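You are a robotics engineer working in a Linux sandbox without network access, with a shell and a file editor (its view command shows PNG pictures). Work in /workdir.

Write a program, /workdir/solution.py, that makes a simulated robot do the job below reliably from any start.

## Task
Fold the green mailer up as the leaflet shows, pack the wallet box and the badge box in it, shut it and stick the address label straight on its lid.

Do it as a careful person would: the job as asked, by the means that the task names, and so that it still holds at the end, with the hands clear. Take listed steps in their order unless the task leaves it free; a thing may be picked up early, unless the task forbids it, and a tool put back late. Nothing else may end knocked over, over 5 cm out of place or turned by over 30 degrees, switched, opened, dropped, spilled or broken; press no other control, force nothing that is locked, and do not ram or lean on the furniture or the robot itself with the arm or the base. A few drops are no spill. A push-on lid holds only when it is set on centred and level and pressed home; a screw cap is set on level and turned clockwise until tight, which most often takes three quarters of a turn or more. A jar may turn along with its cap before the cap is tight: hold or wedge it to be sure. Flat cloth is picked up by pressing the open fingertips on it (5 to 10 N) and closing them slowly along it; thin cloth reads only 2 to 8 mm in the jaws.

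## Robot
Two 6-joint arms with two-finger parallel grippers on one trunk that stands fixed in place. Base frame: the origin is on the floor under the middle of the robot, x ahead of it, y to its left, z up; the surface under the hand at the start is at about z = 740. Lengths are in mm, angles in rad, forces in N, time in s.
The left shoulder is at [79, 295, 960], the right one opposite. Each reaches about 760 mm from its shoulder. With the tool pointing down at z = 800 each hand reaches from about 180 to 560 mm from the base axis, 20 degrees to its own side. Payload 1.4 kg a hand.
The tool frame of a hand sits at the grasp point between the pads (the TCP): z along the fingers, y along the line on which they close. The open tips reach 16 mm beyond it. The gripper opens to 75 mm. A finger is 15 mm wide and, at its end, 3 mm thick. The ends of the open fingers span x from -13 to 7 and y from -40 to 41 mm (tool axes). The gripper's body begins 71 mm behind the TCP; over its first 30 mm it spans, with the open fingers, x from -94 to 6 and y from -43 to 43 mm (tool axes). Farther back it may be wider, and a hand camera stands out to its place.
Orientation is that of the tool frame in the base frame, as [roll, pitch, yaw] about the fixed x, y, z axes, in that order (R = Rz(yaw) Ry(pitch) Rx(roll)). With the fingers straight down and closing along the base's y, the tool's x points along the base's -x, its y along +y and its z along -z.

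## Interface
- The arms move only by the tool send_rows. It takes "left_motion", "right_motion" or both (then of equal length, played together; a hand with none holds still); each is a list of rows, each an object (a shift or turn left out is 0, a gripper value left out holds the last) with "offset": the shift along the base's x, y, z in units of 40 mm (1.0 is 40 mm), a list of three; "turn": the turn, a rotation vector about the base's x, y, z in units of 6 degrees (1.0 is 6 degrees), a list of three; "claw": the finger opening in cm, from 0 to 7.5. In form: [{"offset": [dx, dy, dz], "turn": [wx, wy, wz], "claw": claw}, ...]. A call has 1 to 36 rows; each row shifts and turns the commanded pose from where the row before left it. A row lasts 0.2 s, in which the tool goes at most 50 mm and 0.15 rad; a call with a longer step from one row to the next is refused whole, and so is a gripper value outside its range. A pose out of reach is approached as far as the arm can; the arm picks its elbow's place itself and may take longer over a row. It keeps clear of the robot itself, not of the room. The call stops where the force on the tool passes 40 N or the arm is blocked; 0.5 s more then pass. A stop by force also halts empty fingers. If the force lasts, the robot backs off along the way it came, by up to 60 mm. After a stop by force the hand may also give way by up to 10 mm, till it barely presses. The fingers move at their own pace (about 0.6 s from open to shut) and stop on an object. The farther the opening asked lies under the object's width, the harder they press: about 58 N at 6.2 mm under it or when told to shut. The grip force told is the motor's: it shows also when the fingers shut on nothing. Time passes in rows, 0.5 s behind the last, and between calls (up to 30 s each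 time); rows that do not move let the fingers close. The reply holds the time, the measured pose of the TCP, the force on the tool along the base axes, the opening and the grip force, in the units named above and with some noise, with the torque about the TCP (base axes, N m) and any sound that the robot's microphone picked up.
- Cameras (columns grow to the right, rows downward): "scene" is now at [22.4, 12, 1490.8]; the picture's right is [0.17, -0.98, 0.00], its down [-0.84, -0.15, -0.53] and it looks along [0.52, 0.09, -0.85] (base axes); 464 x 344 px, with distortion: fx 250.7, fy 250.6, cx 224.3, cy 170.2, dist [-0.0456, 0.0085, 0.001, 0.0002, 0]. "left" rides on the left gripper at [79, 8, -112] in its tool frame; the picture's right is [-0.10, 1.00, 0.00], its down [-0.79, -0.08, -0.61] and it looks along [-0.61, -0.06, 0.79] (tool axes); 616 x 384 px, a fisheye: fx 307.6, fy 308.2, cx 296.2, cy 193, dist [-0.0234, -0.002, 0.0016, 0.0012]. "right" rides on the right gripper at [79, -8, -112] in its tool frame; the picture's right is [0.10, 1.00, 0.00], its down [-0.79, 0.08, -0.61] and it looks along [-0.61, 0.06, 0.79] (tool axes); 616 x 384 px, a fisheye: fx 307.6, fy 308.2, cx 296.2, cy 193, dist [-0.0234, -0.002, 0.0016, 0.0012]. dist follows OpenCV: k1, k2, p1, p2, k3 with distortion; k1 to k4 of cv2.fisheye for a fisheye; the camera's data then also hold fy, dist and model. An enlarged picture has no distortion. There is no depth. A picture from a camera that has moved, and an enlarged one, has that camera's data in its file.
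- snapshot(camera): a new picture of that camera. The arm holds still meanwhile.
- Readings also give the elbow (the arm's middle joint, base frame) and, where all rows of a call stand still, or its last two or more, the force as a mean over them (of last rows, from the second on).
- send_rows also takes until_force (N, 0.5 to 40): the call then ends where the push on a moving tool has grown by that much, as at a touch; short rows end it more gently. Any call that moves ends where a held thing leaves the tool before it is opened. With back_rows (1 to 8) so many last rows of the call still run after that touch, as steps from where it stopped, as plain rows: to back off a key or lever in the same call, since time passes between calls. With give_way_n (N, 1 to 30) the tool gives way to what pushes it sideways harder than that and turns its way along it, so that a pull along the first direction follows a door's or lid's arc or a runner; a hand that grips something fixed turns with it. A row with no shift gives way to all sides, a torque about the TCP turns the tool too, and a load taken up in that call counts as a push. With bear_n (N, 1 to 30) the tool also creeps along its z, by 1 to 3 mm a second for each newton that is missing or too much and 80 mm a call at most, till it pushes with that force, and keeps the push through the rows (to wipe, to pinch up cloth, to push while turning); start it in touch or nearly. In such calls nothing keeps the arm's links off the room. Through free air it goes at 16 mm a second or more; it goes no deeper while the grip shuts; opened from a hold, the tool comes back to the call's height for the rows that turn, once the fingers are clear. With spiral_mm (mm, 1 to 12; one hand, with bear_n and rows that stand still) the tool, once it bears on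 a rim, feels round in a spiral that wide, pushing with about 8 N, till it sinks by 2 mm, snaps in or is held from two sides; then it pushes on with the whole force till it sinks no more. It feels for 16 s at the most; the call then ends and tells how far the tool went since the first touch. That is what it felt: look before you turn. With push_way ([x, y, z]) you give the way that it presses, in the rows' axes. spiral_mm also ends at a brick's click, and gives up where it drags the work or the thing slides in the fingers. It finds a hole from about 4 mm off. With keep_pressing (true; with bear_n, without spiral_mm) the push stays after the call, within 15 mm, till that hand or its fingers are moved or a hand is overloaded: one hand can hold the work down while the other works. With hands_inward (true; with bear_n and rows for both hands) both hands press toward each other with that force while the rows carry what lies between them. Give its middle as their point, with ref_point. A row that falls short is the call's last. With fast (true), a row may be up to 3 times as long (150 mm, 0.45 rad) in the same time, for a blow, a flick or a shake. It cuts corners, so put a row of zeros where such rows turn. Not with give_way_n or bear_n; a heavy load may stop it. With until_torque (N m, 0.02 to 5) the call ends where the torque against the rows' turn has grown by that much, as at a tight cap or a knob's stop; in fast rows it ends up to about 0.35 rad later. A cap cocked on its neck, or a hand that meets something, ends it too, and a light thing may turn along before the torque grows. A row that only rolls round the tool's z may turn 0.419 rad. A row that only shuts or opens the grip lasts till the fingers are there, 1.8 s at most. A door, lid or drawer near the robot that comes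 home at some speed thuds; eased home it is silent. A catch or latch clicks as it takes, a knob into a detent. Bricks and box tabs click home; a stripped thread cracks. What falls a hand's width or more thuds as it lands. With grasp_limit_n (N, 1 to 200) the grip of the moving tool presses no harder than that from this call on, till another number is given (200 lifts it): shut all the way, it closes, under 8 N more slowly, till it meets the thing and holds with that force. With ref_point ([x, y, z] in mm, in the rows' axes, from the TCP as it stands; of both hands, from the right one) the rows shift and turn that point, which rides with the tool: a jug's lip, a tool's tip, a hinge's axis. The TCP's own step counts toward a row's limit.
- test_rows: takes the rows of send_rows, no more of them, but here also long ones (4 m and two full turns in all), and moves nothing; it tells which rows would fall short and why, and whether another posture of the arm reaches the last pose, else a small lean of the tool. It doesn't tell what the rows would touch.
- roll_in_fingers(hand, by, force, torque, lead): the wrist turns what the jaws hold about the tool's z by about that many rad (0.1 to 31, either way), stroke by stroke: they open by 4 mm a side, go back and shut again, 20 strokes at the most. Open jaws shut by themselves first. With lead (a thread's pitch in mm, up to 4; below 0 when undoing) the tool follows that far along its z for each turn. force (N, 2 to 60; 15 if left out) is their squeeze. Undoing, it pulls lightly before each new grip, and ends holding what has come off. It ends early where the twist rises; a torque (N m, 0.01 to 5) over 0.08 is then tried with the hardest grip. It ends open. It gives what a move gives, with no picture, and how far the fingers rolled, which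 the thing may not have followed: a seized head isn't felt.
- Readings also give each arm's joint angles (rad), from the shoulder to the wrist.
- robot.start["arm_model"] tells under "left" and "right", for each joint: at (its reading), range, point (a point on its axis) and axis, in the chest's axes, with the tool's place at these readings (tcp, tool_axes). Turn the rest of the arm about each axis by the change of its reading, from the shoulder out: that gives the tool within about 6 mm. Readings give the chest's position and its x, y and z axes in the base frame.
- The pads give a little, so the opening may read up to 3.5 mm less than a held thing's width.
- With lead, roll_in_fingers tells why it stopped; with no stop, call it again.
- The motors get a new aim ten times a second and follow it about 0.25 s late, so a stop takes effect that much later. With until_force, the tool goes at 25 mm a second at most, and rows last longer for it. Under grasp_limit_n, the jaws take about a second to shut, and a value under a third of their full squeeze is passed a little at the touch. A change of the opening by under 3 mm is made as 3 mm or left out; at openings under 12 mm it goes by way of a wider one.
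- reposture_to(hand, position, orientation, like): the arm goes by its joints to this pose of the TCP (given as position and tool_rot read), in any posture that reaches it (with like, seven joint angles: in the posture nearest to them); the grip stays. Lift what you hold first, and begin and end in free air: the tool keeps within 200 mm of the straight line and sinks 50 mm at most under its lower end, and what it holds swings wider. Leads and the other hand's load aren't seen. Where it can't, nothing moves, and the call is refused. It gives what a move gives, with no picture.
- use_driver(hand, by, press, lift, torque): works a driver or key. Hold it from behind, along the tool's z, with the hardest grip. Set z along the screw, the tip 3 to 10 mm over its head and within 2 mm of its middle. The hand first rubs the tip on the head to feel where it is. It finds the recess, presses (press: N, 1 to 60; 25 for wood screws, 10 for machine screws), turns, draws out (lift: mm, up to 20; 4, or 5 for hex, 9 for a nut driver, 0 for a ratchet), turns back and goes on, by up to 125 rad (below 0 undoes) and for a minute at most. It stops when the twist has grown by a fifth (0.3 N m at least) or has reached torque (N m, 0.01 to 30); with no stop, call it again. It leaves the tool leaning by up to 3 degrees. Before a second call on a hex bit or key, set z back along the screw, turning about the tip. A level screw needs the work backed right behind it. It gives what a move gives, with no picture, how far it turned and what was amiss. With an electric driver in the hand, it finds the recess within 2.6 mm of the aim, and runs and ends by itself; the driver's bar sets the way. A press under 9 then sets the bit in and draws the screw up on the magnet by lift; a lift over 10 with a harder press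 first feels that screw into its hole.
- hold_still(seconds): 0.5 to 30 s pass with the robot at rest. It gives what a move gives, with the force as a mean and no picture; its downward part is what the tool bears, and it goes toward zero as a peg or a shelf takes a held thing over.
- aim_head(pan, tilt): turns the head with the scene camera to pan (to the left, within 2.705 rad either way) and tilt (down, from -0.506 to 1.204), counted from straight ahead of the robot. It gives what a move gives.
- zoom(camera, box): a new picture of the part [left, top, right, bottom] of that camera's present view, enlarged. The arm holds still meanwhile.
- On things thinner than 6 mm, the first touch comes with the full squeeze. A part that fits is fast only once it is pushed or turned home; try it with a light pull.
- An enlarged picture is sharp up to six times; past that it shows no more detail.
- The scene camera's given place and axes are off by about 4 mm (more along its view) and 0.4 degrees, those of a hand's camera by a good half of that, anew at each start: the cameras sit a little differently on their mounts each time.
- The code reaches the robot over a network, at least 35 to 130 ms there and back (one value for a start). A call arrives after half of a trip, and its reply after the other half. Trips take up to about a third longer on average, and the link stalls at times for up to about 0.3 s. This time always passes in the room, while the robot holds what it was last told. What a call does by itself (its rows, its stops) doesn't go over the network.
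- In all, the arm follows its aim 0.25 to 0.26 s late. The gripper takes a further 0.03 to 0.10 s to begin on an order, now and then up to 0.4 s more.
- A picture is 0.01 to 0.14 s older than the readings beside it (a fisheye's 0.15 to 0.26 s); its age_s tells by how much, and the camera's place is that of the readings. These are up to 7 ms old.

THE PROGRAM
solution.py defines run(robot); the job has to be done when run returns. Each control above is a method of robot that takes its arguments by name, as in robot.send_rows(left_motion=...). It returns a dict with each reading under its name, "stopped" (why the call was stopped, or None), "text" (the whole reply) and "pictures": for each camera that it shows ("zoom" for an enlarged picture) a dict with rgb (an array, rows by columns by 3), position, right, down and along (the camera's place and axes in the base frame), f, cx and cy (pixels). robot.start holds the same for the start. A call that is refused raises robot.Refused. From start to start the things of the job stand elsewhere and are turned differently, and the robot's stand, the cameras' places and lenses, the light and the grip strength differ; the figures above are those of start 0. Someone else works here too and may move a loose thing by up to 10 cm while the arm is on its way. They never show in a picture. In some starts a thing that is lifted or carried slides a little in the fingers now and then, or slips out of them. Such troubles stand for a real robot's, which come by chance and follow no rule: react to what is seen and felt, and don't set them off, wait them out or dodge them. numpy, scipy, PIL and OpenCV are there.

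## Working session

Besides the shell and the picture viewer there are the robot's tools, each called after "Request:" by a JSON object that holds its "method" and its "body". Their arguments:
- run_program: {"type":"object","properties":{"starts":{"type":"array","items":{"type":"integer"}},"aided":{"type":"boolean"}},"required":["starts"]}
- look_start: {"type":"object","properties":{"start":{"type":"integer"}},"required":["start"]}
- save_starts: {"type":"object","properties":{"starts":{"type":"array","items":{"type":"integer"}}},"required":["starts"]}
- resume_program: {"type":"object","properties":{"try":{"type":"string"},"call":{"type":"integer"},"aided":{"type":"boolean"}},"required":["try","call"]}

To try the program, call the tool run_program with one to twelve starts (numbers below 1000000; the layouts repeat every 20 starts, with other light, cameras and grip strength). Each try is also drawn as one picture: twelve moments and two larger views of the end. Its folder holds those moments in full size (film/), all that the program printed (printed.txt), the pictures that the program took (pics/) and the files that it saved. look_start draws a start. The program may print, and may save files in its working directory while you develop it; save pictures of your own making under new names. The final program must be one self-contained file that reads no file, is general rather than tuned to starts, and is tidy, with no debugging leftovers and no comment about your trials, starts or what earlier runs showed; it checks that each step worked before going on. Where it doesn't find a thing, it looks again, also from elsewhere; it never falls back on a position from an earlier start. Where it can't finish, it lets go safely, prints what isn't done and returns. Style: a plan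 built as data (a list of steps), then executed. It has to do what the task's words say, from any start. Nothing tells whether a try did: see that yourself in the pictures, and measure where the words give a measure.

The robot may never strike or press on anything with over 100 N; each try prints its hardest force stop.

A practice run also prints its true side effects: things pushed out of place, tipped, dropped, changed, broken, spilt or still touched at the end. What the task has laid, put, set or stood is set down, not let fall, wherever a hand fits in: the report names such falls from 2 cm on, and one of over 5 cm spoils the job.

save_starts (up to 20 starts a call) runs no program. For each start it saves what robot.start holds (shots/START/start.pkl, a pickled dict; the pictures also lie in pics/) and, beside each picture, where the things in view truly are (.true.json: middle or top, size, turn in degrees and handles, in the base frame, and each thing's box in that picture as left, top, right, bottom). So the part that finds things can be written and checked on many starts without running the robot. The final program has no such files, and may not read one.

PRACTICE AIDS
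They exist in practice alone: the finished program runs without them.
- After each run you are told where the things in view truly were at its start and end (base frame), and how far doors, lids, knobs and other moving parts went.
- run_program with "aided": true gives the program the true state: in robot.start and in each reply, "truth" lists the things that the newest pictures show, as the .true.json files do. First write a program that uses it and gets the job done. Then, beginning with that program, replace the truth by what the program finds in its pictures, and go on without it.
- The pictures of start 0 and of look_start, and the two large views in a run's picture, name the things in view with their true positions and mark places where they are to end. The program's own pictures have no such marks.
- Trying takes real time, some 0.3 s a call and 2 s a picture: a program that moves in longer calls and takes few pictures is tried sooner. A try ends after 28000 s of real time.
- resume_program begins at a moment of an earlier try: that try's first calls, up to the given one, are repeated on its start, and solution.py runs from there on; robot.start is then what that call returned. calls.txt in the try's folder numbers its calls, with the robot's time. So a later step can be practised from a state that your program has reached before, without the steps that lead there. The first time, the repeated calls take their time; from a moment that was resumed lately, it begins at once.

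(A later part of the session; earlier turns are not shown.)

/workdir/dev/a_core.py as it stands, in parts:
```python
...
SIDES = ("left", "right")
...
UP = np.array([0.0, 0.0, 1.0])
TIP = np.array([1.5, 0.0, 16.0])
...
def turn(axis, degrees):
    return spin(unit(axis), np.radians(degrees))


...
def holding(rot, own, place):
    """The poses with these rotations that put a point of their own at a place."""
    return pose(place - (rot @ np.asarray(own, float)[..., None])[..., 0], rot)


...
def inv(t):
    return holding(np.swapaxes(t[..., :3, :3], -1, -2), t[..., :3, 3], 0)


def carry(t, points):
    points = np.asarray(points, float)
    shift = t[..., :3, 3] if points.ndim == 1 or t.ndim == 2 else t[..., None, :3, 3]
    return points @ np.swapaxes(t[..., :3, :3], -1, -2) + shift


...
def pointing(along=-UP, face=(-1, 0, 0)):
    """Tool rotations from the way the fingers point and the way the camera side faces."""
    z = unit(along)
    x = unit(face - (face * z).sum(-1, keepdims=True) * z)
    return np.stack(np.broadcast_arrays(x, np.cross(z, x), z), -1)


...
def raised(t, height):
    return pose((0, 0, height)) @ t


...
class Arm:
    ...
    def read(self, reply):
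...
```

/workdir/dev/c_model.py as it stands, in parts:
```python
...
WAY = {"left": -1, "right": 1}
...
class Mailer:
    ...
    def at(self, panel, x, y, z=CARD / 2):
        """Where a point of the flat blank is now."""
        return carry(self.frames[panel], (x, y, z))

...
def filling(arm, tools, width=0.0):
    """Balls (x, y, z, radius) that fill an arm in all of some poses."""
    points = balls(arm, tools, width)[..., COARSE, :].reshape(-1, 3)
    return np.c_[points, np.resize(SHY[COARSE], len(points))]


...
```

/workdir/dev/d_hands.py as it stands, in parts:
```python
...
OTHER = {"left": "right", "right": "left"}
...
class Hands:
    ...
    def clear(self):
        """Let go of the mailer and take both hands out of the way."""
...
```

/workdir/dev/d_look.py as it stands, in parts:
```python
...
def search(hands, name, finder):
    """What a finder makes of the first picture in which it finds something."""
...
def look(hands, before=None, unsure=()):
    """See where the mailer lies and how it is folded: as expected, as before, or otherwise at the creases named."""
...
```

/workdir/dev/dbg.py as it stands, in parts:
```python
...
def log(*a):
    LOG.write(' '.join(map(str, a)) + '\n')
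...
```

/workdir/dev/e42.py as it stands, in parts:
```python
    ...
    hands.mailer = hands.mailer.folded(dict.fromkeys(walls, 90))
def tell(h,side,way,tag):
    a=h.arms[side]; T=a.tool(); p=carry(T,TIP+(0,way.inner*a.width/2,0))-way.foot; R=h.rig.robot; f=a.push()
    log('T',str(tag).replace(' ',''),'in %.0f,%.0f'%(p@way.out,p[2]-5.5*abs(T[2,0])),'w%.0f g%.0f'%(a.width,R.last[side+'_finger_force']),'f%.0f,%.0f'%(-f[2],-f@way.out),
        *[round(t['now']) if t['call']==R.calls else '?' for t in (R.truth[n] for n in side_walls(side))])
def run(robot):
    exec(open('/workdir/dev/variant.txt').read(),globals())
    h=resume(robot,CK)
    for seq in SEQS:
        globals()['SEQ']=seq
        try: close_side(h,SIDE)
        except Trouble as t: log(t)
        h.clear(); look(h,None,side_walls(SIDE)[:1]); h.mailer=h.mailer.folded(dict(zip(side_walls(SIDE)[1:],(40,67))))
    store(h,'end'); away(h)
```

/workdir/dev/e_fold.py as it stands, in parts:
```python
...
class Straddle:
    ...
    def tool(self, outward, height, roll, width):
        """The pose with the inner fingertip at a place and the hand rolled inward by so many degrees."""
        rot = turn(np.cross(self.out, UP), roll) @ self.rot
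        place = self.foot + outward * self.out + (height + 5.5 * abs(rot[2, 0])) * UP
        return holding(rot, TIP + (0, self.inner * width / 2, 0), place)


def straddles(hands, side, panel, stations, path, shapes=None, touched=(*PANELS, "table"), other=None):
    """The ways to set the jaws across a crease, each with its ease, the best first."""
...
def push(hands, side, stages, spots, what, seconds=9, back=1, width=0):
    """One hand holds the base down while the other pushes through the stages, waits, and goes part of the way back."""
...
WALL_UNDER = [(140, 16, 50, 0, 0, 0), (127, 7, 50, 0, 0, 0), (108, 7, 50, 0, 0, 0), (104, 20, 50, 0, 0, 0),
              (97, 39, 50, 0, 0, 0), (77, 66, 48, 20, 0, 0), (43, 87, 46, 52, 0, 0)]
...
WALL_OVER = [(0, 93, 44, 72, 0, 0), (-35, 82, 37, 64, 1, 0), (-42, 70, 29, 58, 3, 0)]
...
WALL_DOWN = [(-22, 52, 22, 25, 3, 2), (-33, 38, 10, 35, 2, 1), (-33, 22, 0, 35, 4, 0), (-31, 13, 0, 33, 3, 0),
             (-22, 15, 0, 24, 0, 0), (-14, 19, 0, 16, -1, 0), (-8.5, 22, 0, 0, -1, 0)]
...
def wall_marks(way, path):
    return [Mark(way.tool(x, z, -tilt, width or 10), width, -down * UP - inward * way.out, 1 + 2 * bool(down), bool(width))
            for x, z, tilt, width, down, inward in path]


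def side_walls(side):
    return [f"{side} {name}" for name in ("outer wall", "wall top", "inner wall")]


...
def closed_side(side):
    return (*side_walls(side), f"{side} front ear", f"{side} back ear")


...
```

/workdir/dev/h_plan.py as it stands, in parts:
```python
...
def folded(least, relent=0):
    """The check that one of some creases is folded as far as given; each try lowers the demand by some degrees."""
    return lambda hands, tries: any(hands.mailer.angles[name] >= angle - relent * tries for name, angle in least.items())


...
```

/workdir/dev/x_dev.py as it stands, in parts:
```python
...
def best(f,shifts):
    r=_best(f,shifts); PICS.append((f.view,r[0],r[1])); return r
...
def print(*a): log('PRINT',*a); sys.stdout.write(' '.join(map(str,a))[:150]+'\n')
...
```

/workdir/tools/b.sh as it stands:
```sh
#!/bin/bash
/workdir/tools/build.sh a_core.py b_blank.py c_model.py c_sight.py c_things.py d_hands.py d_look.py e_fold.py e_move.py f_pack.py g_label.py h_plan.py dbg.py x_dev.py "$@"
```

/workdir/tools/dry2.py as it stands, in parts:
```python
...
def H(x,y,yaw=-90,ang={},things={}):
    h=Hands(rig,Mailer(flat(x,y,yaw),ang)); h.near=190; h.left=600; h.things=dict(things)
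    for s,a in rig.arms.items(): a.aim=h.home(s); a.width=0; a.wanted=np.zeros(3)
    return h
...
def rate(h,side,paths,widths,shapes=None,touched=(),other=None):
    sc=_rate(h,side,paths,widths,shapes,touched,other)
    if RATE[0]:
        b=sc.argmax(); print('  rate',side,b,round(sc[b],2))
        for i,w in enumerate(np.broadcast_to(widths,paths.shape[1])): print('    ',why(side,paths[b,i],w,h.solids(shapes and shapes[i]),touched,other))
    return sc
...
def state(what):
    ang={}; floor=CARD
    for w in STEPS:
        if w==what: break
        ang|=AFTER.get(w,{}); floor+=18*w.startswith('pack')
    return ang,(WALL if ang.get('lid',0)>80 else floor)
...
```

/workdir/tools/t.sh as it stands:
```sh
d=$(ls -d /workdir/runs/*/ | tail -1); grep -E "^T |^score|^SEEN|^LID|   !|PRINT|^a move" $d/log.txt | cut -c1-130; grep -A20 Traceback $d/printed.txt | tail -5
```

```bash
cd /workdir; cat dev/d_look.py dev/e_move.py
```

```text
# ---------------------------------------------------------------- looking

def without_arms(hands, view):
    """A view with the arms marked as hiding what lies behind them."""
    for arm in hands.arms.values():
        points = balls(arm, arm.tool(), arm.width)
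        hide(view, np.vstack([points, points[-7:-2] + 45 * UP]), np.r_[RADII, RADII[-7:-2]] * 1.15 + 4)
    return view


def lookout(hands, side, target, heading, steep, distance, width=0.0):
    """A pose in which a hand's camera looks at a target along about a heading and downward by so many degrees."""
    arm, tools = hands.arms[side], []
    toward = unit((arm.shoulder - target) * (1, 1, 0))
    for shift, extra in ((0, 0), (40, 0), (0, 10), (80, 0), (40, 15), (120, 0), (80, 25)):
        rot = turn(UP, heading) @ turn((0, 1, 0), steep + extra + 24 - 90) @ pointing()
        sight = turn(UP, heading) @ turn((0, 1, 0), steep + extra) @ (distance, 0, 0)
        tool = holding(rot, arm.mount[:3, 3], target + shift * toward - sight)
        tools.append(raised(tool, max(0, TABLE + 60 - carry(tool, TIP)[2])))
    scores = ease(arm, np.array(tools), width, [], other=hands.filled(OTHER[side]))
    for solid in hands.solids():
        scores = np.minimum(scores, (solid.distance(balls(arm, np.array(tools), width)) - RADII).min(1) / 40)
    return tools[(scores > 0.7).argmax()] if scores.max() > 0.7 else None


def bearing(arm, point):
    return np.degrees(np.arctan2(*(point - arm.shoulder)[1::-1]))


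def views(hands):
    """Pictures of the table: from the head, turned this way and that, and then from each hand."""
    for pan in (0, 0.3, -0.3):
        hands.rig.aim_head(pan)
        yield without_arms(hands, hands.rig.look("scene"))
    for side, arm in hands.arms.items():
        target = np.array([430, 230 * arm.sign, TABLE])
        tool = lookout(hands, side, target, bearing(arm, target), 70, 380)
        if tool is not None:
            hands.travel(side, tool)
            yield without_arms(hands, hands.rig.look(side))
            hands.draw_back(side)


def search(hands, name, finder):
    """What a finder makes of the first picture in which it finds something."""
    for view in views(hands):
        found = finder(view)
        if found is not None:
            hands.draw_back()
            hands.rig.aim_head(0)
            return found
    raise Trouble(f"the {name} isn't to be seen")


def on_table(hands, right=-650):
    """Marks the cells of the table, up to some y on the right, that are within reach."""
    return (np.abs(XS - hands.near - 260) < 280) * ((YS < hands.left + 20) & (YS > right))[:, None]


def close_look(hands, view, solid, tint, margin=12):
    """The pose of a thing of some tint from an enlarged picture, or None if it isn't about where the solid is."""
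    close = without_arms(hands, hands.rig.zoom(view, solid.corners(), margin))
    corners = carry(inv(solid.frame), solid.corners())
    place, share = match(close, Tints(close).votes(tint), corners, solid.frame)
    return place if share > 0.4 else None


def find_label(hands):
    def finder(view):
        place, score = spot_label(view, on_table(hands))
        return close_look(hands, view, block("label", place, LABEL), "white") if score > 0.3 else None

    hands.label = search(hands, "label", finder)
    hands.things["feeder"] = block("feeder", hands.label @ pose((0, 40, -FEEDER[2])), FEEDER)


def find_box(hands, name):
    def finder(view):
        if "feeder" in hands.things:
            hide(view, block("feeder", hands.things["feeder"].frame, np.add(FEEDER, 16)).corners())
        place, score = spot_box(view, name, on_table(hands, -450))
        return close_look(hands, view, block(name, place, GOODS[name]), COLOURS[name]) if score > 0.3 else None

    hands.things[name] = block(name, search(hands, name, finder), GOODS[name])


def find_boxes(hands):
    for name in GOODS:
        find_box(hands, name)


def come_over(hands, name, tool, claw):
    """Bring the left hand over a box and see that this still lies where it did."""
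    hands.travel("left", tool, claw)
    view, box = without_arms(hands, hands.rig.look("left")), hands.things[name]
    place, share = match(view, Tints(view).votes(COLOURS[name]), carry(inv(box.frame), box.corners()), box.frame)
    if share < 0.15 or np.linalg.norm(carry(place @ inv(box.frame), box.corners()) - box.corners(), axis=1).max() > 14:
        raise Trouble(f"the {name} isn't where it was")
    return place @ inv(box.frame)


def find_blank(hands):
    """Find the flat blank, the edges of the table and the leaflet."""
    def finder(view):
        place = spot_blank(view)
        if place is not None:
            hands.near, hands.left = table_edges(view)
            leaflet = spot_leaflet(view, place)[0]
            hands.things["leaflet"] = block("leaflet", leaflet, (430, 120, 290))
        return place

    hands.mailer = Mailer(search(hands, "green mailer", finder))


def look(hands, before=None, unsure=()):
    """See where the mailer lies and how it is folded: as expected, as before, or otherwise at the creases named."""
    expected = hands.mailer
    shapes = [expected] + [before] * (before is not None and before.angles != expected.angles)
    corners = np.vstack([solid.corners() for shape in shapes + [expected.folded({name: angle}) for name in unsure for angle in (0, 45, 90)]
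                         for solid in shape.solids()])

    def finder(view, margin=35, shifts=tuple(product((-60, 0, 60), (-60, 0, 60), (-0.3, 0, 0.3)))):
        close = hands.rig.zoom(view, corners, margin)
        misfit, mailer = min((Fit(close, shape, unsure).best(shifts) for shape in shapes), key=lambda fit: fit[0])
        return mailer if misfit < 0.03 else None

    hands.mailer = finder(hands.rig.scene, 8, [(0, 0, 0)]) or search(hands, "green mailer", finder)


def look_at_lid(hands):
    """From above a lid that is ajar looks shut, so look at it from the side."""
    m = hands.mailer
    for side, swing in product(SIDES, (10, 30, 50)):
        heading = yaw_of(m.place) + 90 + (90 - swing) * WAY[side]
        tool = lookout(hands, side, m.at("base", 0, 0, WALL + 25), heading, 18, 250)
        if tool is not None:
            hands.travel(side, tool)
            close = hands.rig.zoom(hands.rig.look(side), np.vstack([solid.corners() for lid in (30, 90) for solid in m.folded({"lid": lid}).solids()]))
            misfit, seen = Fit(close, m, ("lid",)).best([(0, 0, 0)])
            hands.draw_back(side)
            if misfit < 0.03:
                hands.mailer = m.folded({"lid": min(seen.angles["lid"], 90)})
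                return
    raise Trouble("the lid can't be made out")


def look_for_box(hands, name):
    """See whether a box lies in the mailer, or else where it does lie."""
    m, size = hands.mailer, GOODS[name]
    if m.angles["left outer wall"] > 80:
        mouth = block("mouth", m.place, (146, 98, WALL), WALL).corners()
        close = hands.rig.zoom(hands.rig.scene, mouth, 25)
        hide(close, mouth)
        if (getattr(Tints(close), COLOURS[name]) * close.hidden).sum() / close.hidden.sum() > 0.3 * size[0] * size[1] / (146 * 98):
            hands.floor += size[2]
            del hands.things[name]
            return
    find_box(hands, name)


def look_for_label(hands):
    """See whether the label lies on the lid, or else where it does lie."""
    if hands.pinch is None:
        place = close_look(hands, hands.rig.scene, block("label", hands.mailer.place @ ON_LID, LABEL), "white", 25)
        if place is None:
            find_label(hands)
        else:
            hands.label = place


# Each sighting: how far the camera is swung round the blank, how steeply it looks down, and from how far.
TOUR = ((0, 62, 270), (-70, 55, 230), (-35, 85, 240), (35, 45, 230), (80, 70, 230), (30, 88, 210), (0, 45, 200))


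def calibrate(hands):
    """Look at the flat blank from many sides, to learn where the hands and the cameras truly are."""
    rig = hands.rig
    scene = rig.look("scene")
    close = rig.zoom(scene, carry(hands.mailer.place, rim(OUTLINE)[0]))
    from_head = sight_blank(close, hands.mailer.place, 2)
    if from_head is None:
        raise Trouble("the outline of the blank can't be made out")
    calibration = Calibration(rig, level(close.pose @ inv(from_head[0])))
    for side, arm in rig.arms.items():
        middle, count = carry(calibration.blank, (0, 40, 0)), 0
        for swing, steep, distance in TOUR:
            tool = lookout(hands, side, middle, bearing(arm, middle) + swing * arm.sign, steep, distance)
            if tool is not None:
                hands.travel(side, tool)
                count += calibration.add(side, rig.look(side))
        hands.draw_back(side)
        if count < 3:
            raise Trouble(f"the {side} hand's camera doesn't see enough of the blank")
    hands.mailer = Mailer(calibration.blank)
    rig.head_error = inv(scene.told) @ calibration.blank @ from_head[0] @ inv(close.pose) @ scene.pose
    rig.look("scene")


# ---------------------------------------------------------------- sliding things about

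UPRIGHT = ROTATIONS[ROTATIONS[:, 2, 2] < -0.6]


def between(start, goal, count):
    return np.array([nudged(start, gap(start, goal) * t) for t in np.linspace(0, 1, count)])


def pull(hands, paths, force):
    """Bear on something with the fingertips of one hand or both, and draw it along their paths."""
    for side, path in paths.items():
        hands.press(side, Mark(path[0], 0), force)
    marks = {side: [Mark(b, force=0.4 * force * unit(b[:3, 3] - a[:3, 3] + 1e-6) - force * UP) for a, b in zip(path, path[1:])]
             for side, path in paths.items()}
    hands.rig.move(marks, step=8)
    hands.rig.follow({side: path[-1:] for side, path in marks.items()}, every_way=True)
    for side in paths:
        hands.let_go(side)


def drag(hands, goal):
    """Slide the mailer to a pose with a hand on each side of it."""
    start, paths = hands.mailer, {}
    shapes = [start.moved(place) for place in between(start.place, goal, 4)]
    for side in SIDES:
        wall = start.angles[f"{side} outer wall"]
        if wall > 80:
            options = np.stack([on_wall_top(shape, side) for shape in shapes], 1)
        else:
            options = np.concatenate([np.stack([hand_on(UPRIGHT, shape.at("base", WAY[side] * x, y, CARD)) for shape in shapes], 1)
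                                      for x in ((60,) if wall > 10 else (115, 60)) for y in (-25, 25)])
        other = filling(hands.arms["left"], paths["left"]) if paths else None
        scores = hands.rate(side, options, 0, shapes, closed_side(side) if wall > 80 else (), other)
        best = (np.minimum(scores, 1) - options[:, 0, 2, 2] * (wall < 80) - np.linspace(0, 0.2, len(scores))).argmax()
        hands.need(scores[best], "slide the mailer")
        paths[side] = options[best]
    pull(hands, paths, 8)
    hands.mailer = shapes[-1]


def clearance(hands, places):
    """For each of some places: how far the mailer would lie from the things around it, and its base from the table's edge."""
    own = np.vstack([np.linspace(solid.corners(), np.roll(solid.corners(), 1, 0), 4).reshape(-1, 3)
                     for solid in hands.mailer.moved(np.eye(4)).solids()])
    points, base = carry(places, own), carry(places, block("base", pose(), (166, 103, 0)).corners())
    gaps = [solid.distance(points).min(-1) for solid in [*hands.things.values(), ROBOT[0]]]
    return np.min(gaps + [base[..., 0].min(-1) - hands.near], 0)


def make_room(hands, best, act, *args):
    """Unless a step has room where the mailer lies, slide that to a place near the step's best one where it has."""
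    here = hands.mailer.place
    spots = np.array([(best[0] + x, best[1] + y, best[2] + yaw) for x in range(-120, 61, 15)
                      for y in range(-80, 161, 20) for yaw in range(-30, 31, 10)], float)
    places, scale = pose(np.c_[spots[:, :2], np.full(len(spots), TABLE)], turn(UP, spots[:, 2])), (45, 60, 20)
    room = Rehearsal(hands, here).room_for(act, *args) - (clearance(hands, here) < -5)
    if room > 0.5:
        return False
    costs = np.linalg.norm((spots - best) / scale, axis=1) + 0.3 * (16 - clearance(hands, places)).clip(0)
    goal = None
    for count in range(40):
        pick = costs.argmin()
        found = Rehearsal(hands, places[pick]).room_for(act, *args)
        if found > max(room + 0.1, ENOUGH) and Rehearsal(hands, here).room_for(drag, places[pick]) > ENOUGH:
            goal, room = places[pick], found
        if room > 0.8 - 0.02 * count:
            break
        costs += 2.5 * np.exp(-np.linalg.norm((spots - spots[pick]) / scale, axis=1) ** 2 * 1.5)
    if goal is not None:
        drag(hands, goal)
    return goal is not None


def parking(hands, name, places):
    """How badly a box would lie at some places: it belongs well left of the work, in easy reach and by itself."""
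    x, y = places[..., 0], places[..., 1]
    faults = [min(390, hands.left - 65) - y, y - hands.left + 50, max(hands.near + 55, 310) - x, y - 110 - x, x - 500, y - 470]
    faults += [85 - hands.things[other].distance(places) for other in GOODS if other != name and other in hands.things]
    return np.clip(faults, 0, None).sum(0)


def park(hands, name):
    """Slide a box off the blank and out of the way."""
    box = hands.things[name]
    start = box.frame[:3, 3]
    goals = np.array([(x, y, TABLE) for x in range(240, 541, 15) for y in range(300, 521, 15)], float)
    tracks = np.linspace(start, goals, 12, axis=1)[:, 2:]
    others = [solid.distance(tracks) for other, solid in hands.things.items() if other != name]
    blank = np.min([solid.distance(tracks) for solid in hands.mailer.solids()], 0)
    lying = min(solid.distance(start) for solid in hands.mailer.solids())
    bumps = (50 - np.min(others, 0)).clip(0).max(1) + (min(lying, 50) - blank).clip(0).max(1)
    goal = goals[(parking(hands, name, goals) + bumps + 0.15 * np.linalg.norm(goals - start, axis=1)).argmin()]
    options = np.stack([hand_on(UPRIGHT, top + box.high * UP) for top in np.linspace(start, goal, 3)], 1)
    scores = hands.rate("left", np.concatenate([raised(options[:, :1], 25), options], 1), 0, touched=(name,))
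    best = (np.minimum(scores, 1) - 0.5 * options[:, 0, 2, 2]).argmax()
    hands.need(scores[best], f"slide the {name} aside")
    come_over(hands, name, raised(options[best, 0], 25), 0)
    hold, room = hands.find_hold("right", [(x, 0) for x in (40, 110, 170)], [], filling(hands.arms["left"], options[best]), 66)
    if lying < 40 and room > ENOUGH:
        hands.press("right", hold)
    pull(hands, {"left": options[best]}, 6)
    hands.things[name] = block(name, pose(goal - start) @ box.frame, GOODS[name])
```

```bash
cd /workdir; cat > dev/variant.txt <<'E'
CK,SIDE='091_start5/258','left'
IRON=[dict(grasp_limit_n=45),(-30,70,45,46,1,2),(-21,62,55,39,1,2),(-21,56,55,39,6,2),(-21,53,55,39,12,2),(-21,50,55,39,18,2),6,(-21,50,55,39,18,2),(-28,52,35,37,2,2),(-33,38,10,35,2,1),(-33,22,0,35,4,0),(-31,13,0,33,3,0),(-22,15,0,24,0,0),(-14,19,0,16,-1,0),dict(grasp_limit_n=25),(-8.5,22,0,0,-1,0),
 dict(grasp_limit_n=14),(-11,26,0,14,0,0),(-8.5,26,0,0,0,0),(-8.5,16,0,0,12,0),[(-18,13,0,28,2,0),(-18,90,0,28,0,0)]]
SEQS=[IRON]
E
tools/b.sh e42.py
```

```text
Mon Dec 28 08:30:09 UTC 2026
```

Request:
{"method": "resume_program", "body": {"try": "091_start5", "call": 258, "aided": true}}

```text
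start 5: the program ran to its end; ended at 955 s after 35 calls; force stops 0; side effects: none; picture: runs/095_start5/film.png
truly, at the start (base frame, mm): green mailer middle [334.0, 62.0, 741.0], turned -57.0 degrees; wallet box middle [323.0, 293.0, 749.0], turned 141.0 degrees; green mailer inside top [338.0, 64.0, 743.0], turned -57.0 degrees; badge box middle [627.0, 306.0, 748.0], turned -71.0 degrees; address label middle [329.0, -351.0, 815.0], turned -79.0 degrees; green mailer left back ear middle [346.0, 191.0, 741.0], turned to 0.0 degrees (shut 90.0, open 0.0); green mailer left lid wing middle [420.0, 227.0, 741.0], turned to 0.0 degrees (shut 90.0, open 0.0); green mailer left outer wall middle [274.0, 158.0, 741.0], turned to -0.0 degrees (shut 90.0, open 0.0); green mailer left wall top middle [256.0, 185.0, 741.0], turned to -0.0 degrees (shut 90.0, open 0.0); green mailer back wall middle [403.0, 106.0, 741.0], turned to -0.0 degrees (shut 90.0, open 0.0); green mailer left inner wall middle [239.0, 212.0, 741.0], turned to -0.0 degrees (shut 90.0, open 0.0); green mailer right front ear middle [322.0, -67.0, 741.0], turned to -0.0 degrees (shut 90.0, open 0.0); green mailer front wall middle [266.0, 19.0, 741.0], turned to 0.0 degrees (shut 90.0, open 0.0); green mailer lid middle [470.0, 149.0, 741.0], turned to -0.0 degrees (shut 90.0, open 0.0); green mailer right outer wall middle [395.0, -33.0, 741.0], turned to -0.0 degrees (shut 90.0, open 0.0); green mailer left front ear middle [212.0, 106.0, 741.0], turned to -0.0 degrees (shut 90.0, open 0.0)
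truly, at the end (base frame, mm): green mailer middle [359.0, 3.0, 741.0], turned -80.0 degrees; wallet box middle [321.0, 396.0, 749.0], turned 142.0 degrees; green mailer inside top [363.0, 4.0, 743.0], turned -80.0 degrees; badge box middle [501.0, 394.0, 748.0], turned -72.0 degrees; address label middle [329.0, -351.0, 815.0], turned -79.0 degrees; label feeder middle [369.0, -343.0, 777.0], turned -79.0 degrees; green mailer right inner wall middle [390.0, -172.0, 743.0], turned to 0.3 degrees (shut 90.0, open 0.0); green mailer left wall top middle [339.0, 121.0, 791.0], turned to 49.8 degrees (shut 90.0, open 0.0); green mailer left lid wing middle [416.0, 108.0, 848.0], turned to -7.6 degrees (shut 90.0, open 0.0); green mailer right wall top middle [385.0, -140.0, 742.0], turned to 0.1 degrees (shut 90.0, open 0.0); green mailer left inner wall middle [344.0, 94.0, 802.0], turned to 62.9 degrees (shut 90.0, open 0.0); hanger bar middle [425.0, -746.0, 746.0], turned 180.0 degrees; green mailer left outer wall middle [342.0, 104.0, 765.0], turned to 50.9 degrees (shut 90.0, open 0.0); green mailer right front ear middle [340.0, -92.0, 772.0], turned to 60.7 degrees (shut 90.0, open 0.0); green mailer right outer wall middle [379.0, -108.0, 742.0], turned to 0.6 degrees (shut 90.0, open 0.0); green mailer left front ear middle [313.0, 80.0, 772.0], turned to 80.5 degrees (shut 90.0, open 0.0)
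truly, parts that move: green mailer left back ear turns from 90 (shut) to 0 (open) degrees: 0 at the start, 0 to 102.2 on the way, 89.4 at the end; green mailer left lid wing turns from 90 (shut) to 0 (open) degrees: 0 at the start, -7.7 to 0 on the way, -7.6 at the end; green mailer left outer wall turns from 90 (shut) to 0 (open) degrees: -0 at the start, -0 to 93.9 on the way, 50.9 at the end; green mailer left wall top turns from 90 (shut) to 0 (open) degrees: -0 at the start, -0.3 to 90.6 on the way, 49.8 at the end; green mailer back wall turns from 90 (shut) to 0 (open) degrees: -0 at the start, -0 to 82.1 on the way, 80.1 at the end; green mailer left inner wall turns from 90 (shut) to 0 (open) degrees: -0 at the start, -0 to 110.5 on the way, 62.9 at the end; green mailer right front ear turns from 90 (shut) to 0 (open) degrees: -0 at the start, -0 to 89.1 on the way, 60.7 at the end; green mailer front wall turns from 90 (shut) to 0 (open) degrees: 0 at the start, 0 to 91.5 on the way, 82.8 at the end
```

```bash
cd /workdir; tools/t.sh
```

```text
score 0.6688852310180664 lean 10.0 strongest 39.075561970728316
T over in -35,66 w58 g0 f3,1 94 39 48
T (-30,70,45,46,1,2) in -31,72 w46 g2 f1,2 90 38 40
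T (-21,62,55,39,1,2) in -21,68 w38 g2 f2,4 90 41 42
T (-21,56,55,39,6,2) in -21,62 w39 g6 f7,5 90 50 48
T (-21,53,55,39,12,2) in -20,52 w39 g5 f11,2 89 74 51
T (-21,50,55,39,18,2) in -20,49 w39 g10 f17,3 89 83 45
T (-21,50,55,39,18,2) in -20,48 w39 g8 f16,3 89 91 40
T (-28,52,35,37,2,2) in -29,52 w38 g2 f1,0 89 85 32
T (-33,38,10,35,2,1) in -33,37 w35 g1 f2,0 89 85 49
T (-33,22,0,35,4,0) in -34,20 w35 g0 f3,-1 89 85 64
T (-31,13,0,33,3,0) in -32,15 w34 g0 f5,0 89 85 70
T (-22,15,0,24,0,0) in -22,13 w23 g2 f-1,0 89 85 80
   ! 279 ['stopped in row 3 (left hand): the held thing left the tool; the commanded pose is now the measured one']
T (-14,19,0,16,-1,0) in -15,17 w15 g5 f-2,-0 89 74 98
T (-8.5,22,0,0,-1,0) in -9,18 w9 g32 f-3,-0 90 70 110
T (-11,26,0,14,0,0) in -11,22 w14 g0 f-2,-0 90 70 106
T (-8.5,26,0,0,0,0) in -9,22 w9 g10 f-2,-0 90 70 110
T (-8.5,16,0,0,12,0) in -8,15 w9 g10 f12,0 90 70 110
T (-18,90,0,28,0,0) in -16,86 w28 g0 f-2,-0 90 70 107
SEEN FW=64? BW=81? LFE=20(80) LOW=55(51) LWT=85(50) LIW=79(63) RFE=78(61) RBE=60? [360.   3.] -82 [359.0, 3.0, 741.0] -80.0 fit 19
```

```bash
cd /workdir; cat > tools/tab.py <<'E'
import re,sys,glob,numpy as np
for r in sys.argv[1:]:
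  for f in sorted(glob.glob(f'/workdir/runs/{r}*/log.txt')):
    print(f.split('/')[-2],end=': '); last=None
    for l in open(f):
        if 'click' in l: print('CLICK',end=' ')
        for s in 'LR':
            m=[re.search(s+n+r'=(-?\d+\.\d)',l) for n in('OW','WT','IW')]
            if all(m):
                a=np.radians(np.cumsum([float(x[1]) for x in m])); L=np.array([59.2,6.8,59.7])
                if a[2]>np.radians(258):
                    w=re.search(r' w(\d+)',l)
                    o='%s(%.1f,%.1f|%s w%s)'%(s,L@np.cos(a),1.5+L@np.sin(a),m[1][1],w and w[1])
                    if o[:10]!=last: print(o,end=' ')
                    last=o[:10]
    print()
E
python3 tools/tab.py 06 07 | cut -c1-900 | grep '('
```

```text
(no output)
```

```bash
cd /workdir; grep -l "click" runs/0[5-9]*/log.txt; tail -30 runs/064_start*/log.txt | cut -c1-160
```

```text
runs/064_start14/log.txt
runs/066_start14/log.txt
runs/073_start14/log.txt
runs/091_start10/log.txt
runs/092_start5/log.txt
260 run l -89,-19,86 m-1,-1,8 f-1,-2,5 w35 LBE=89 LFE=89 LIW=104 LLW=0 LOW=90 LWT=74 M=[415,12,742]-92 RBE=80 RFE=69 ROW=0 RWT=-0 t0
260 up o90.0 t74.5 i104.6 tab -75.6 2.8 w35.0 g0 tip [-89. -19.  86.] f [-1. -2.  5.] 742.0 FW 84.8
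261 let_g r 80,-8,45 m-8,3,27 f3,-3,8 w26 LOW=89 M=[415,12,746]-92 RBE=71 RFE=63 ROW=3 t3
262 clear l -83,-36,105 m-5,3,8 f-1,-1,4 w50 LWT=75 RIW=0
263 trave l -395,-147,214 m-6,3,6 f0,1,7 w0 BW=91 FW=85 L=-0 LIW=103
264 clear r 103,-14,43 m-5,7,26 f8,-4,11 w41 BW=87 FW=82 M=[420,3,758]-98 RBE=61 RFE=49 ROW=11 t11
265 trave r 446,-132,162 m-28,27,58 f-11,-20,60 w0 M=[402,-101,741]-98 RBE=63 RFE=61 ROW=0 t0
SEEN FW=83 BW=86 F=4(0) LFE=81? LBE=78? LOW=89? LWT=79? LIW=100? RFE=83(61) RBE=73(64) [ 402. -106.] -98 [402.0, -101.0, 741.0] -98.0 10s
saved shut at call 269
271 run l -61,-1,66 m-1,1,-1 f0,0,0 w0 LBE=89 LFE=89 LIW=101 LLW=0 LOW=89 LWT=78
271 0 o89.6 t78.1 i101.0 tab -75.5 2.5 w0.0 g31 tip [-61.  -1.  66.] f [ 0.  0. -0.] 741.0 FW 82.8
   ! 272 ['heard: click']
272 run l -62,1,66 m-1,-1,0 f1,0,-3 w0 BW=88 FW=88 LIW=98 LWT=80
272 3 o89.6 t80.6 i98.6 tab -75.6 2.2 w0.0 g31 tip [-62.   1.  66.] f [ 1.  0. -3.] 741.0 FW 88.3
273 run l -62,1,65 m-1,-1,1 f1,0,-6 w0 LIW=96 LWT=83
273 6 o89.9 t83.1 i96.2 tab -75.6 1.8 w0.0 g31 tip [-62.   1.  65.] f [ 1.  0. -6.] 741.0 FW 88.4
274 run l -62,1,63 m0,-1,3 f0,0,-10 w0 LIW=86 LWT=92
274 10 o89.9 t92.7 i86.6 tab -75.6 0.7 w0.0 g31 tip [-62.   1.  63.] f [  0.   0. -10.] 741.0 FW 88.4
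275 run l -63,0,62 m0,0,4 f1,0,-15 w0 LOW=90
275 15 o90.1 t92.8 i86.5 tab -75.6 0.7 w0.0 g31 tip [-63.   0.  62.] f [  1.   0. -15.] 741.0 FW 88.4
276 run l -63,-1,60 m1,1,6 f1,0,-19 w0 
276 20 o90.3 t92.8 i86.5 tab -75.6 0.6 w0.0 g32 tip [-63.  -1.  60.] f [  1.   0. -19.] 741.0 FW 88.4
   ! 277 ['stopped in row 4 (left hand): the arm was blocked (hand on something outside); the commanded pose is now the measured one']
277 run l -59,-3,67 m0,0,0 f0,0,0 w0 LOW=89 LWT=93
```

```bash
cd /workdir; for r in 061 062 063 064 065 066 067 068 069 070 071 072 073; do echo "# $r"; grep -hE " tab " runs/${r}_start*/log.txt | awk '{t=$0; sub(/ tip .*/,"",t); print t}' | awk '{for(i=1;i<=NF;i++) if($i=="tab"){ if($(i+2)<9 && ($(i+1)>60||$(i+1)<-60)) {print $(i-2),$(i+1),$(i+2),$(i+3),$(i+4)} }}' | uniq | tr '\n' ';' | cut -c1-700; echo; done
```

```text
# 061

# 062

# 063
t83.6 -62.6 3.8 w22.4 g2;t73.6 -69.0 3.6 w16.2 g4;t70.8 -76.8 3.2 w9.2 g38;t71.0 -76.8 3.2 w9.2 g40;t71.1 -76.9 3.2 w9.2 g40;t71.5 -76.8 3.2 w8.9 g39;t72.9 -76.8 3.0 w8.6 g37;t73.8 -76.9 2.9 w8.6 g36;t73.8 -76.9 2.9 w8.6 g37;t74.0 -75.6 2.8 w16.2 g0;t74.1 -75.5 2.8 w24.1 g0;

# 064
t74.5 -75.6 2.8 w35.0 g0;t78.1 -75.5 2.5 w0.0 g31;t80.6 -75.6 2.2 w0.0 g31;t83.1 -75.6 1.8 w0.0 g31;t92.7 -75.6 0.7 w0.0 g31;t92.8 -75.6 0.7 w0.0 g31;t92.8 -75.6 0.6 w0.0 g32;

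# 065

# 066

# 067

# 068

# 069

# 070

# 071

# 072

# 073
```

```bash
cd /workdir; cat tools/env.py; sed -n 1,60p tools/dry2.py
```

```text
import os,sys,pickle,json,time
_cwd=os.getcwd(); os.chdir('/tmp')
exec(open('/workdir/solution.py').read())
os.chdir(_cwd)
def loadview(f):
    v=View.__new__(View); v.__dict__.update(pickle.load(open(f,'rb'))); return v
def picview(f):
    d=json.load(open(f.replace('.png','.json'))); d['rgb']=cv2.imread(f)[:,:,::-1].copy(); return View(d)
import builtins; print=builtins.print
# rehearsals without a robot: python3 tools/dry2.py 'code'
exec(open('/workdir/tools/env.py').read())
st=pickle.load(open(f'/workdir/shots/14/start.pkl','rb'))
class R:
    start=st; calls=0
rig=Rig(R()); rig.scene=None
def H(x,y,yaw=-90,ang={},things={}):
    h=Hands(rig,Mailer(flat(x,y,yaw),ang)); h.near=190; h.left=600; h.things=dict(things)
    for s,a in rig.arms.items(): a.aim=h.home(s); a.width=0; a.wanted=np.zeros(3)
    return h
def why(side,tool,width,solids,touched=(),other=None):
    a=rig.arms[side]; q,room=a.solve(tool); p=balls(a,tool,width); out=[(room/0.2,'J%d'%(np.minimum(q-a.limits[:,0],a.limits[:,1]-q).argmin()+1))]
    for so in [TOP,*ROBOT,*solids]:
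        c=WANTED>1.5; c[:FINGERS]&=so.name not in touched; c[-2:]&=so.name!='robot'
        g=np.where(c,(so.distance(p)-RADII)/(20 if so.name=='robot' else WANTED+1e-9),9); out.append((g.min(),f'{so.name}#{g.argmin()-FINGERS}'))
    if other is not None: out.append((((cdist(other[:,:3],p[COARSE])-other[:,3:]-SHY[COARSE]).min()-8)/16,'other'))
    z=tool[:3,2]
    return f'lean{np.degrees(np.arccos(-z[2])):.0f} az{np.degrees(np.arctan2(-z[0],z[1])):.0f} '+' '.join(f'{n}:{v:.2f}' for v,n in sorted(out)[:2])
RATE=[False]; VERB=[False]
_rate=Hands.rate
def rate(h,side,paths,widths,shapes=None,touched=(),other=None):
    sc=_rate(h,side,paths,widths,shapes,touched,other)
    if RATE[0]:
        b=sc.argmax(); print('  rate',side,b,round(sc[b],2))
        for i,w in enumerate(np.broadcast_to(widths,paths.shape[1])): print('    ',why(side,paths[b,i],w,h.solids(shapes and shapes[i]),touched,other))
    return sc
Hands.rate=rate
_nd=Hands.need
def nd(h,s,w):
    if VERB[0]: print('   need',w,round(float(s),2))
    _nd(h,s,w)
Hands.need=nd
import builtins; print=builtins.print
STEPS={s.what:s for g in make_plan() for s in g}
EARS=[f"{s} {e} ear" for s in SIDES for e in ('front','back')]
def closed_(s): return dict.fromkeys(side_walls(s)+['front wall','back wall',f'{s} front ear',f'{s} back ear'],89)
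AFTER={'crease the front wall':{'front wall':23},'crease the left wing':{'left wing':21},'stand the back wall up':{'back wall':77,'left wing':10},
 'stand the front wall up':{'front wall':82,'left front ear':10},**{f'fold the {e} in':{e:77} for e in EARS},
 **{f'crease the {s} inner wall':{f'{s} inner wall':16} for s in SIDES},**{f'close the {s} side':closed_(s) for s in SIDES},
 'fold the flap':{'flap':87},'fold the left wing':{'left wing':87},'fold the right wing':{'right wing':87},'lower the lid':{'lid':73,'flap':100},'press the lid home':{'lid':90,'flap':89}}
def state(what):
    ang={}; floor=CARD
    for w in STEPS:
        if w==what: break
        ang|=AFTER.get(w,{}); floor+=18*w.startswith('pack')
    return ang,(WALL if ang.get('lid',0)>80 else floor)
def room(what,x,y,yaw,things={},extra={},label=None):
    ang,fl=state(what); h=H(x,y,yaw,ang|extra,things); h.floor=fl; h.label=label
    return Rehearsal(h,h.mailer.place).room_for(*STEPS[what].act)
def chart(what,xs=(300,335,370,405,440),ys=(-30,15,60),yaws=(-105,-90,-75),**k):
    t=time.time(); print(what)
    for y in ys: print(f' y{y:4d} ',' | '.join(' '.join(f'{max(-9,min(9,int(10*room(what,x,y,yaw,**k)))):2d}' for x in xs) for yaw in yaws))
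    print(f'   {(time.time()-t)/len(xs)/len(ys)/len(yaws):.1f}s each')
LAY=[l.split() for l in """433 -249 -88 420 78 -69 583 266 429 450
452 -255 -61 314 115 -77 412 325 558 371
243 -499 -51 255 -146 -81 357 123 496 209
512 -269 -122 290 157 -114 346 336 511 352
368 -330 -119 284 62 -70 232 290 345 283
329 -351 -79 334 62 -57 323 293 627 306
499 -291 -106 367 -3 -54 578 182 296 269
```

```bash
cd /workdir; cat > /tmp/f.py <<'E'
exec(open('/workdir/tools/dry2.py').read())
def tops(m,side):
    way=WAY[side]
    leans=[(lean,1,edge) for lean,edge in((45,(-12,0,7.5)),(35,(-7,0,13)),(25,(-5,0,15)))]+[(l,-1,(6,0,16)) for l in (30,45,55)]
    keys=[(lean,face,yaw,y) for lean,face,edge in leans for yaw in (0,-20,20,-40,40) for y in (-35,-20,20,35)]
    return keys,np.array([holding(m.place[:3,:3]@turn(UP,yaw)@turn((0,1,0),way*lean)@pointing(face=(-way*face,0,0)),edge,m.at('base',way*78,y,62))
        for lean,face,edge in leans for yaw in (0,-20,20,-40,40) for y in (-35,-20,20,35)])
IR=[(-30,70,45,46,1,2),(-21,50,55,39,18,2)]
def test(side,x,y,yaw):
    ang,_=state(f'close the {side} side'); h=H(x,y,yaw,ang); m=h.mailer; walls=side_walls(side)
    shut=m.folded(dict.fromkeys(walls,90)); whole=WALL_UNDER+WALL_OVER+IR+WALL_DOWN
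    touched=(*walls,f"{side} front ear",f"{side} back ear","table","base")
    shapes=[m]*len(WALL_UNDER)+[shut]*(len(whole)-len(WALL_UNDER))
    opts=straddles(h,side,walls[0],(0,-10,10,20),lambda way:wall_marks(way,whole),shapes,touched)
    keys,T=tops(m,side); best=(-9,)
    for _,score,_,way in opts:
        if score<max(best[0],0.05): continue
        f=filling(h.arms[side],wall_marks(way,WALL_DOWN)[-1].tool,10)
        h.mailer=shut
        sc=h.rate(OTHER[side],np.stack([raised(T,20),T],1),0,touched=closed_side(side),other=f)
        R=inv(m.place)[:3,:3]@way.rot
        if min(score,sc.max())>best[0]: best=(round(min(score,sc.max()),2),'A %.2f lean%d cam%+d st%d'%(score,round(np.degrees(np.arcsin(R[1,2]))),np.sign(R[1,0]),round(carry(inv(m.place),way.foot)[1])),'B %.2f'%sc.max(),keys[sc.argmax()])
    print(side,x,y,yaw,'bestA %.2f'%max(o[1] for o in opts),*best)
for side in SIDES:
  for p in ((410,10,-90),(375,0,-88),(440,0,-90),(410,-50*WAY[side]*-1,-90),(410,0,-105),(410,0,-75)): test(side,*p)
E
python3 /tmp/f.py
```

```text
Traceback (most recent call last):
  File "/tmp/f.py", line 1, in <module>
    exec(open('/workdir/tools/dry2.py').read())
    ~~~~^^^^^^^^^^^^^^^^^^^^^^^^^^^^^^^^^^^^^^^
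  File "<string>", line 77, in <module>
IndexError: list index out of range
```

```bash
cd /workdir; sed -n 74,80p tools/dry2.py; python3 - <<'E'
s=open('/workdir/tools/dry2.py').read()
E
python3 /tmp/f.py pass
```

```text
LAY=np.array(LAY,float)
def feeder(n):
    L=flat(*LAY[n,:3],815); return L,block('feeder',L@pose((0,40,-75)),FEEDER)
exec(sys.argv[1])
left 410 10 -90 bestA 1.50 -1.5 A 0.09 lean20 cam-1 st10 B -1.50 (45, 1, 40, -35)
left 375 0 -88 bestA 1.30 -0.66 A 1.30 lean20 cam-1 st-10 B -0.66 (30, -1, 40, 20)
left 440 0 -90 bestA 1.50 -1.5 A 0.09 lean20 cam-1 st10 B -1.50 (45, 1, 40, -35)
left 410 -50 -90 bestA 1.33 -0.47 A 0.09 lean20 cam-1 st10 B -0.47 (25, 1, 40, 35)
left 410 0 -105 bestA 1.50 -1.5 A 0.09 lean20 cam-1 st10 B -1.50 (35, 1, 40, -35)
left 410 0 -75 bestA 0.70 -0.55 A 0.09 lean20 cam-1 st10 B -0.55 (25, 1, 40, 35)
right 410 10 -90 bestA 1.04 -0.63 A 0.63 lean40 cam-1 st0 B -0.63 (25, 1, -40, -35)
right 375 0 -88 bestA 1.04 -1.5 A 0.63 lean40 cam-1 st0 B -1.50 (45, 1, -40, 20)
right 440 0 -90 bestA 1.04 -1.5 A 0.63 lean40 cam-1 st0 B -1.50 (45, 1, -40, -35)
right 410 50 -90 bestA 1.04 -0.47 A 0.63 lean40 cam-1 st0 B -0.47 (25, 1, -40, 35)
right 410 0 -105 bestA 0.48 -0.55 A 0.39 lean30 cam-1 st-10 B -0.55 (25, 1, -40, 35)
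right 410 0 -75 bestA 1.04 -1.5 A 0.63 lean40 cam-1 st0 B -1.50 (35, 1, -40, -35)
```

```bash
cd /workdir; python3 - <<'E'
s=open('dev/e42.py').read()
a=s.index("def tell("); b=s.index("def run(")
s=s[:a]+'''def tell(h,side,way,tag):
    a=h.arms[side]; T=a.tool(); p=carry(T,TIP+(0,way.inner*a.width/2,0))-way.foot; R=h.rig.robot; f=a.push()
    an=[R.truth[n]['now'] for n in side_walls(side)]; c=np.radians(np.cumsum(an)); L=np.array([59.2,6.8,59.7])
    g=lambda n:'%.0f'%R.truth[n]['now'] if R.truth[n]['call']==R.calls else '?'
    log('T',str(tag).replace(' ','')[:22],'in %.0f,%.0f'%(p@way.out,p[2]-5.5*abs(T[2,0])),'w%.1f g%.0f'%(a.width,R.last[side+'_finger_force']),'f%.0f,%.0f'%(-f[2],-f@way.out),
        *[g(n) for n in side_walls(side)],'tab %.1f,%.1f'%(L@np.cos(c),1.5+L@np.sin(c)) if c[2]>4.4 else '',g('front wall'),g('back wall'))
'''+s[b:]
s=s.replace("h.clear(); look(h,None,side_walls(SIDE)[:1]);","h.clear();")
open('dev/e42.py','w').write(s)
E
cat > dev/variant.txt <<'E'
CK,SIDE='091_start5/258','left'
IRON=[dict(grasp_limit_n=45),[(-30,70,45,46,1,2),(-21,62,55,39,1,2),(-21,56,55,39,6,2),(-21,50,55,39,18,2),(-23,47,55,42,22,1)],9,(-23,47,55,42,22,1),[(-28,52,35,37,2,2),(-33,38,10,35,2,1),(-33,22,0,35,4,0),(-31,16,0,33,3,0),(-22,16,0,24,1,0)],(-14,16,0,16,1,0),dict(grasp_limit_n=8),(-8.5,16,0,0,1,0),(-8.5,16,0,0,2,0),
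 (-8.5,10,0,0,9,0),dict(grasp_limit_n=45),(-11,20,0,14,0,0),(-8.5,24,0,0,0,0),(-8.5,12,0,0,30,0),(-11,20,0,14,0,0),
 dict(grasp_limit_n=4),(-8.5,26,0,0,0,0),(-8.5,12,0,0,7,0),(-11,12,0,14,2,0),[(-18,13,0,28,2,0),(-18,90,0,28,0,0)]]
SEQS=[IRON]
E
tools/b.sh e42.py
```

```text
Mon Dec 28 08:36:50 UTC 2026
```

Request:
{"method": "resume_program", "body": {"try": "091_start5", "call": 258, "aided": true}}

```text
start 5: the program ran to its end; ended at 957 s after 33 calls; force stops 0; side effects: none; picture: runs/096_start5/film.png
truly, at the start (base frame, mm): green mailer middle [334.0, 62.0, 741.0], turned -57.0 degrees; wallet box middle [323.0, 293.0, 749.0], turned 141.0 degrees; green mailer inside top [338.0, 64.0, 743.0], turned -57.0 degrees; badge box middle [627.0, 306.0, 748.0], turned -71.0 degrees; address label middle [329.0, -351.0, 815.0], turned -79.0 degrees; green mailer left back ear middle [346.0, 191.0, 741.0], turned to 0.0 degrees (shut 90.0, open 0.0); green mailer left lid wing middle [420.0, 227.0, 741.0], turned to 0.0 degrees (shut 90.0, open 0.0); green mailer left outer wall middle [274.0, 158.0, 741.0], turned to -0.0 degrees (shut 90.0, open 0.0); green mailer left wall top middle [256.0, 185.0, 741.0], turned to -0.0 degrees (shut 90.0, open 0.0); green mailer back wall middle [403.0, 106.0, 741.0], turned to -0.0 degrees (shut 90.0, open 0.0); green mailer left inner wall middle [239.0, 212.0, 741.0], turned to -0.0 degrees (shut 90.0, open 0.0); green mailer right front ear middle [322.0, -67.0, 741.0], turned to -0.0 degrees (shut 90.0, open 0.0); green mailer front wall middle [266.0, 19.0, 741.0], turned to 0.0 degrees (shut 90.0, open 0.0); green mailer lid middle [470.0, 149.0, 741.0], turned to -0.0 degrees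 (shut 90.0, open 0.0); green mailer right outer wall middle [395.0, -33.0, 741.0], turned to -0.0 degrees (shut 90.0, open 0.0); green mailer left front ear middle [212.0, 106.0, 741.0], turned to -0.0 degrees (shut 90.0, open 0.0)
truly, at the end (base frame, mm): green mailer middle [376.0, 7.0, 741.0], turned -89.0 degrees; wallet box middle [321.0, 396.0, 749.0], turned 142.0 degrees; green mailer inside top [380.0, 7.0, 743.0], turned -89.0 degrees; badge box middle [501.0, 394.0, 748.0], turned -72.0 degrees; address label middle [329.0, -351.0, 815.0], turned -79.0 degrees; label feeder middle [369.0, -343.0, 777.0], turned -79.0 degrees; green mailer right inner wall middle [379.0, -171.0, 743.0], turned to 0.3 degrees (shut 90.0, open 0.0); green mailer right wall top middle [379.0, -139.0, 742.0], turned to 0.1 degrees (shut 90.0, open 0.0); hanger bar middle [425.0, -746.0, 746.0], turned 180.0 degrees; green mailer left lid wing middle [433.0, 102.0, 850.0], turned to -7.6 degrees (shut 90.0, open 0.0); green mailer right lid wing middle [434.0, -85.0, 851.0], turned to 0.0 degrees (shut 90.0, open 0.0); green mailer left wall top middle [374.0, 87.0, 801.0], turned to 80.4 degrees (shut 90.0, open 0.0); green mailer right front ear middle [345.0, -84.0, 770.0], turned to 60.7 degrees (shut 90.0, open 0.0); green mailer right outer wall middle [378.0, -106.0, 742.0], turned to 0.7 degrees (shut 90.0, open 0.0); green mailer left front ear middle [344.0, 87.0, 770.0], turned to 89.4 degrees (shut 90.0, open 0.0); green mailer left outer wall middle [374.0, 91.0, 771.0], turned to 89.6 degrees (shut 90.0, open 0.0)
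truly, parts that move: green mailer left back ear turns from 90 (shut) to 0 (open) degrees: 0 at the start, 0 to 102.8 on the way, 89.4 at the end; green mailer left lid wing turns from 90 (shut) to 0 (open) degrees: 0 at the start, -7.7 to 0 on the way, -7.6 at the end; green mailer left outer wall turns from 90 (shut) to 0 (open) degrees: -0 at the start, -0 to 94.1 on the way, 89.6 at the end; green mailer left wall top turns from 90 (shut) to 0 (open) degrees: -0 at the start, -0.3 to 93.4 on the way, 80.4 at the end; green mailer back wall turns from 90 (shut) to 0 (open) degrees: -0 at the start, -0 to 88 on the way, 88 at the end; green mailer left inner wall turns from 90 (shut) to 0 (open) degrees: -0 at the start, -0 to 107 on the way, 98.9 at the end; green mailer right front ear turns from 90 (shut) to 0 (open) degrees: -0 at the start, -0 to 83 on the way, 60.7 at the end; green mailer front wall turns from 90 (shut) to 0 (open) degrees: 0 at the start, 0 to 91.3 on the way, 88.6 at the end
```

```bash
cd /workdir; tools/t.sh
```

```text
score 0.6688852310180664 lean 10.0 strongest 39.075561970728316
T over in -35,65 w58.2 g0 f3,1 94 40 47  76 72
T (-23,47,55,42,22,1) in -21,44 w41.0 g13 f21,4 88 93 41  91 ?
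T (-23,47,55,42,22,1) in -21,44 w41.3 g13 f21,4 88 93 41  91 ?
   ! 270 ['stopped in row 36 (left hand): the held thing left the tool; the commanded pose is now the measured one']
T (-22,16,0,24,1,0) in -22,15 w22.4 g4 f-0,-0 89 88 76 tab -22.9,3.8 87 ?
   ! 272 ['stopped in row 3 (left hand): the held thing left the tool; the commanded pose is now the measured one']
T (-14,16,0,16,1,0) in -15,15 w16.0 g3 f0,0 89 74 98 tab -14.7,3.6 86 ?
T (-8.5,16,0,0,1,0) in -9,15 w8.6 g33 f-0,-0 90 73 107 tab -6.3,3.0 87 ?
T (-8.5,16,0,0,2,0) in -9,15 w8.6 g33 f0,-0 90 73 107 tab -6.3,3.0 87 ?
T (-8.5,10,0,0,9,0) in -8,14 w8.6 g33 f12,1 90 73 107 tab -6.3,3.0 87 ?
T (-11,20,0,14,0,0) in -9,17 w12.8 g0 f-1,-0 90 76 103 tab -7.5,2.7 87 ?
T (-8.5,24,0,0,0,0) in -8,18 w8.6 g41 f-3,-0 90 77 104 tab -6.2,2.6 87 ?
T (-8.5,12,0,0,30,0) in -4,10 w8.6 g41 f30,0 90 77 103 tab -6.3,2.5 87 ?
T (-11,20,0,14,0,0) in -7,10 w13.8 g0 f-3,-1 90 80 101 tab -6.4,2.3 87 ?
T (-8.5,26,0,0,0,0) in -6,16 w9.0 g32 f-6,-1 90 80 101 tab -6.3,2.3 87 ?
   ! 282 ['heard: click']
T (-8.5,12,0,0,7,0) in -6,10 w9.0 g31 f7,0 90 80 100 tab -6.3,2.1 88 ?
T (-11,12,0,14,2,0) in -6,5 w14.7 g0 f0,0 90 80 99 tab -7.4,2.2 88 ?
T (-18,90,0,28,0,0) in -17,85 w28.5 g0 f-3,-0 90 80 99 tab -7.5,2.2 ? ?
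```

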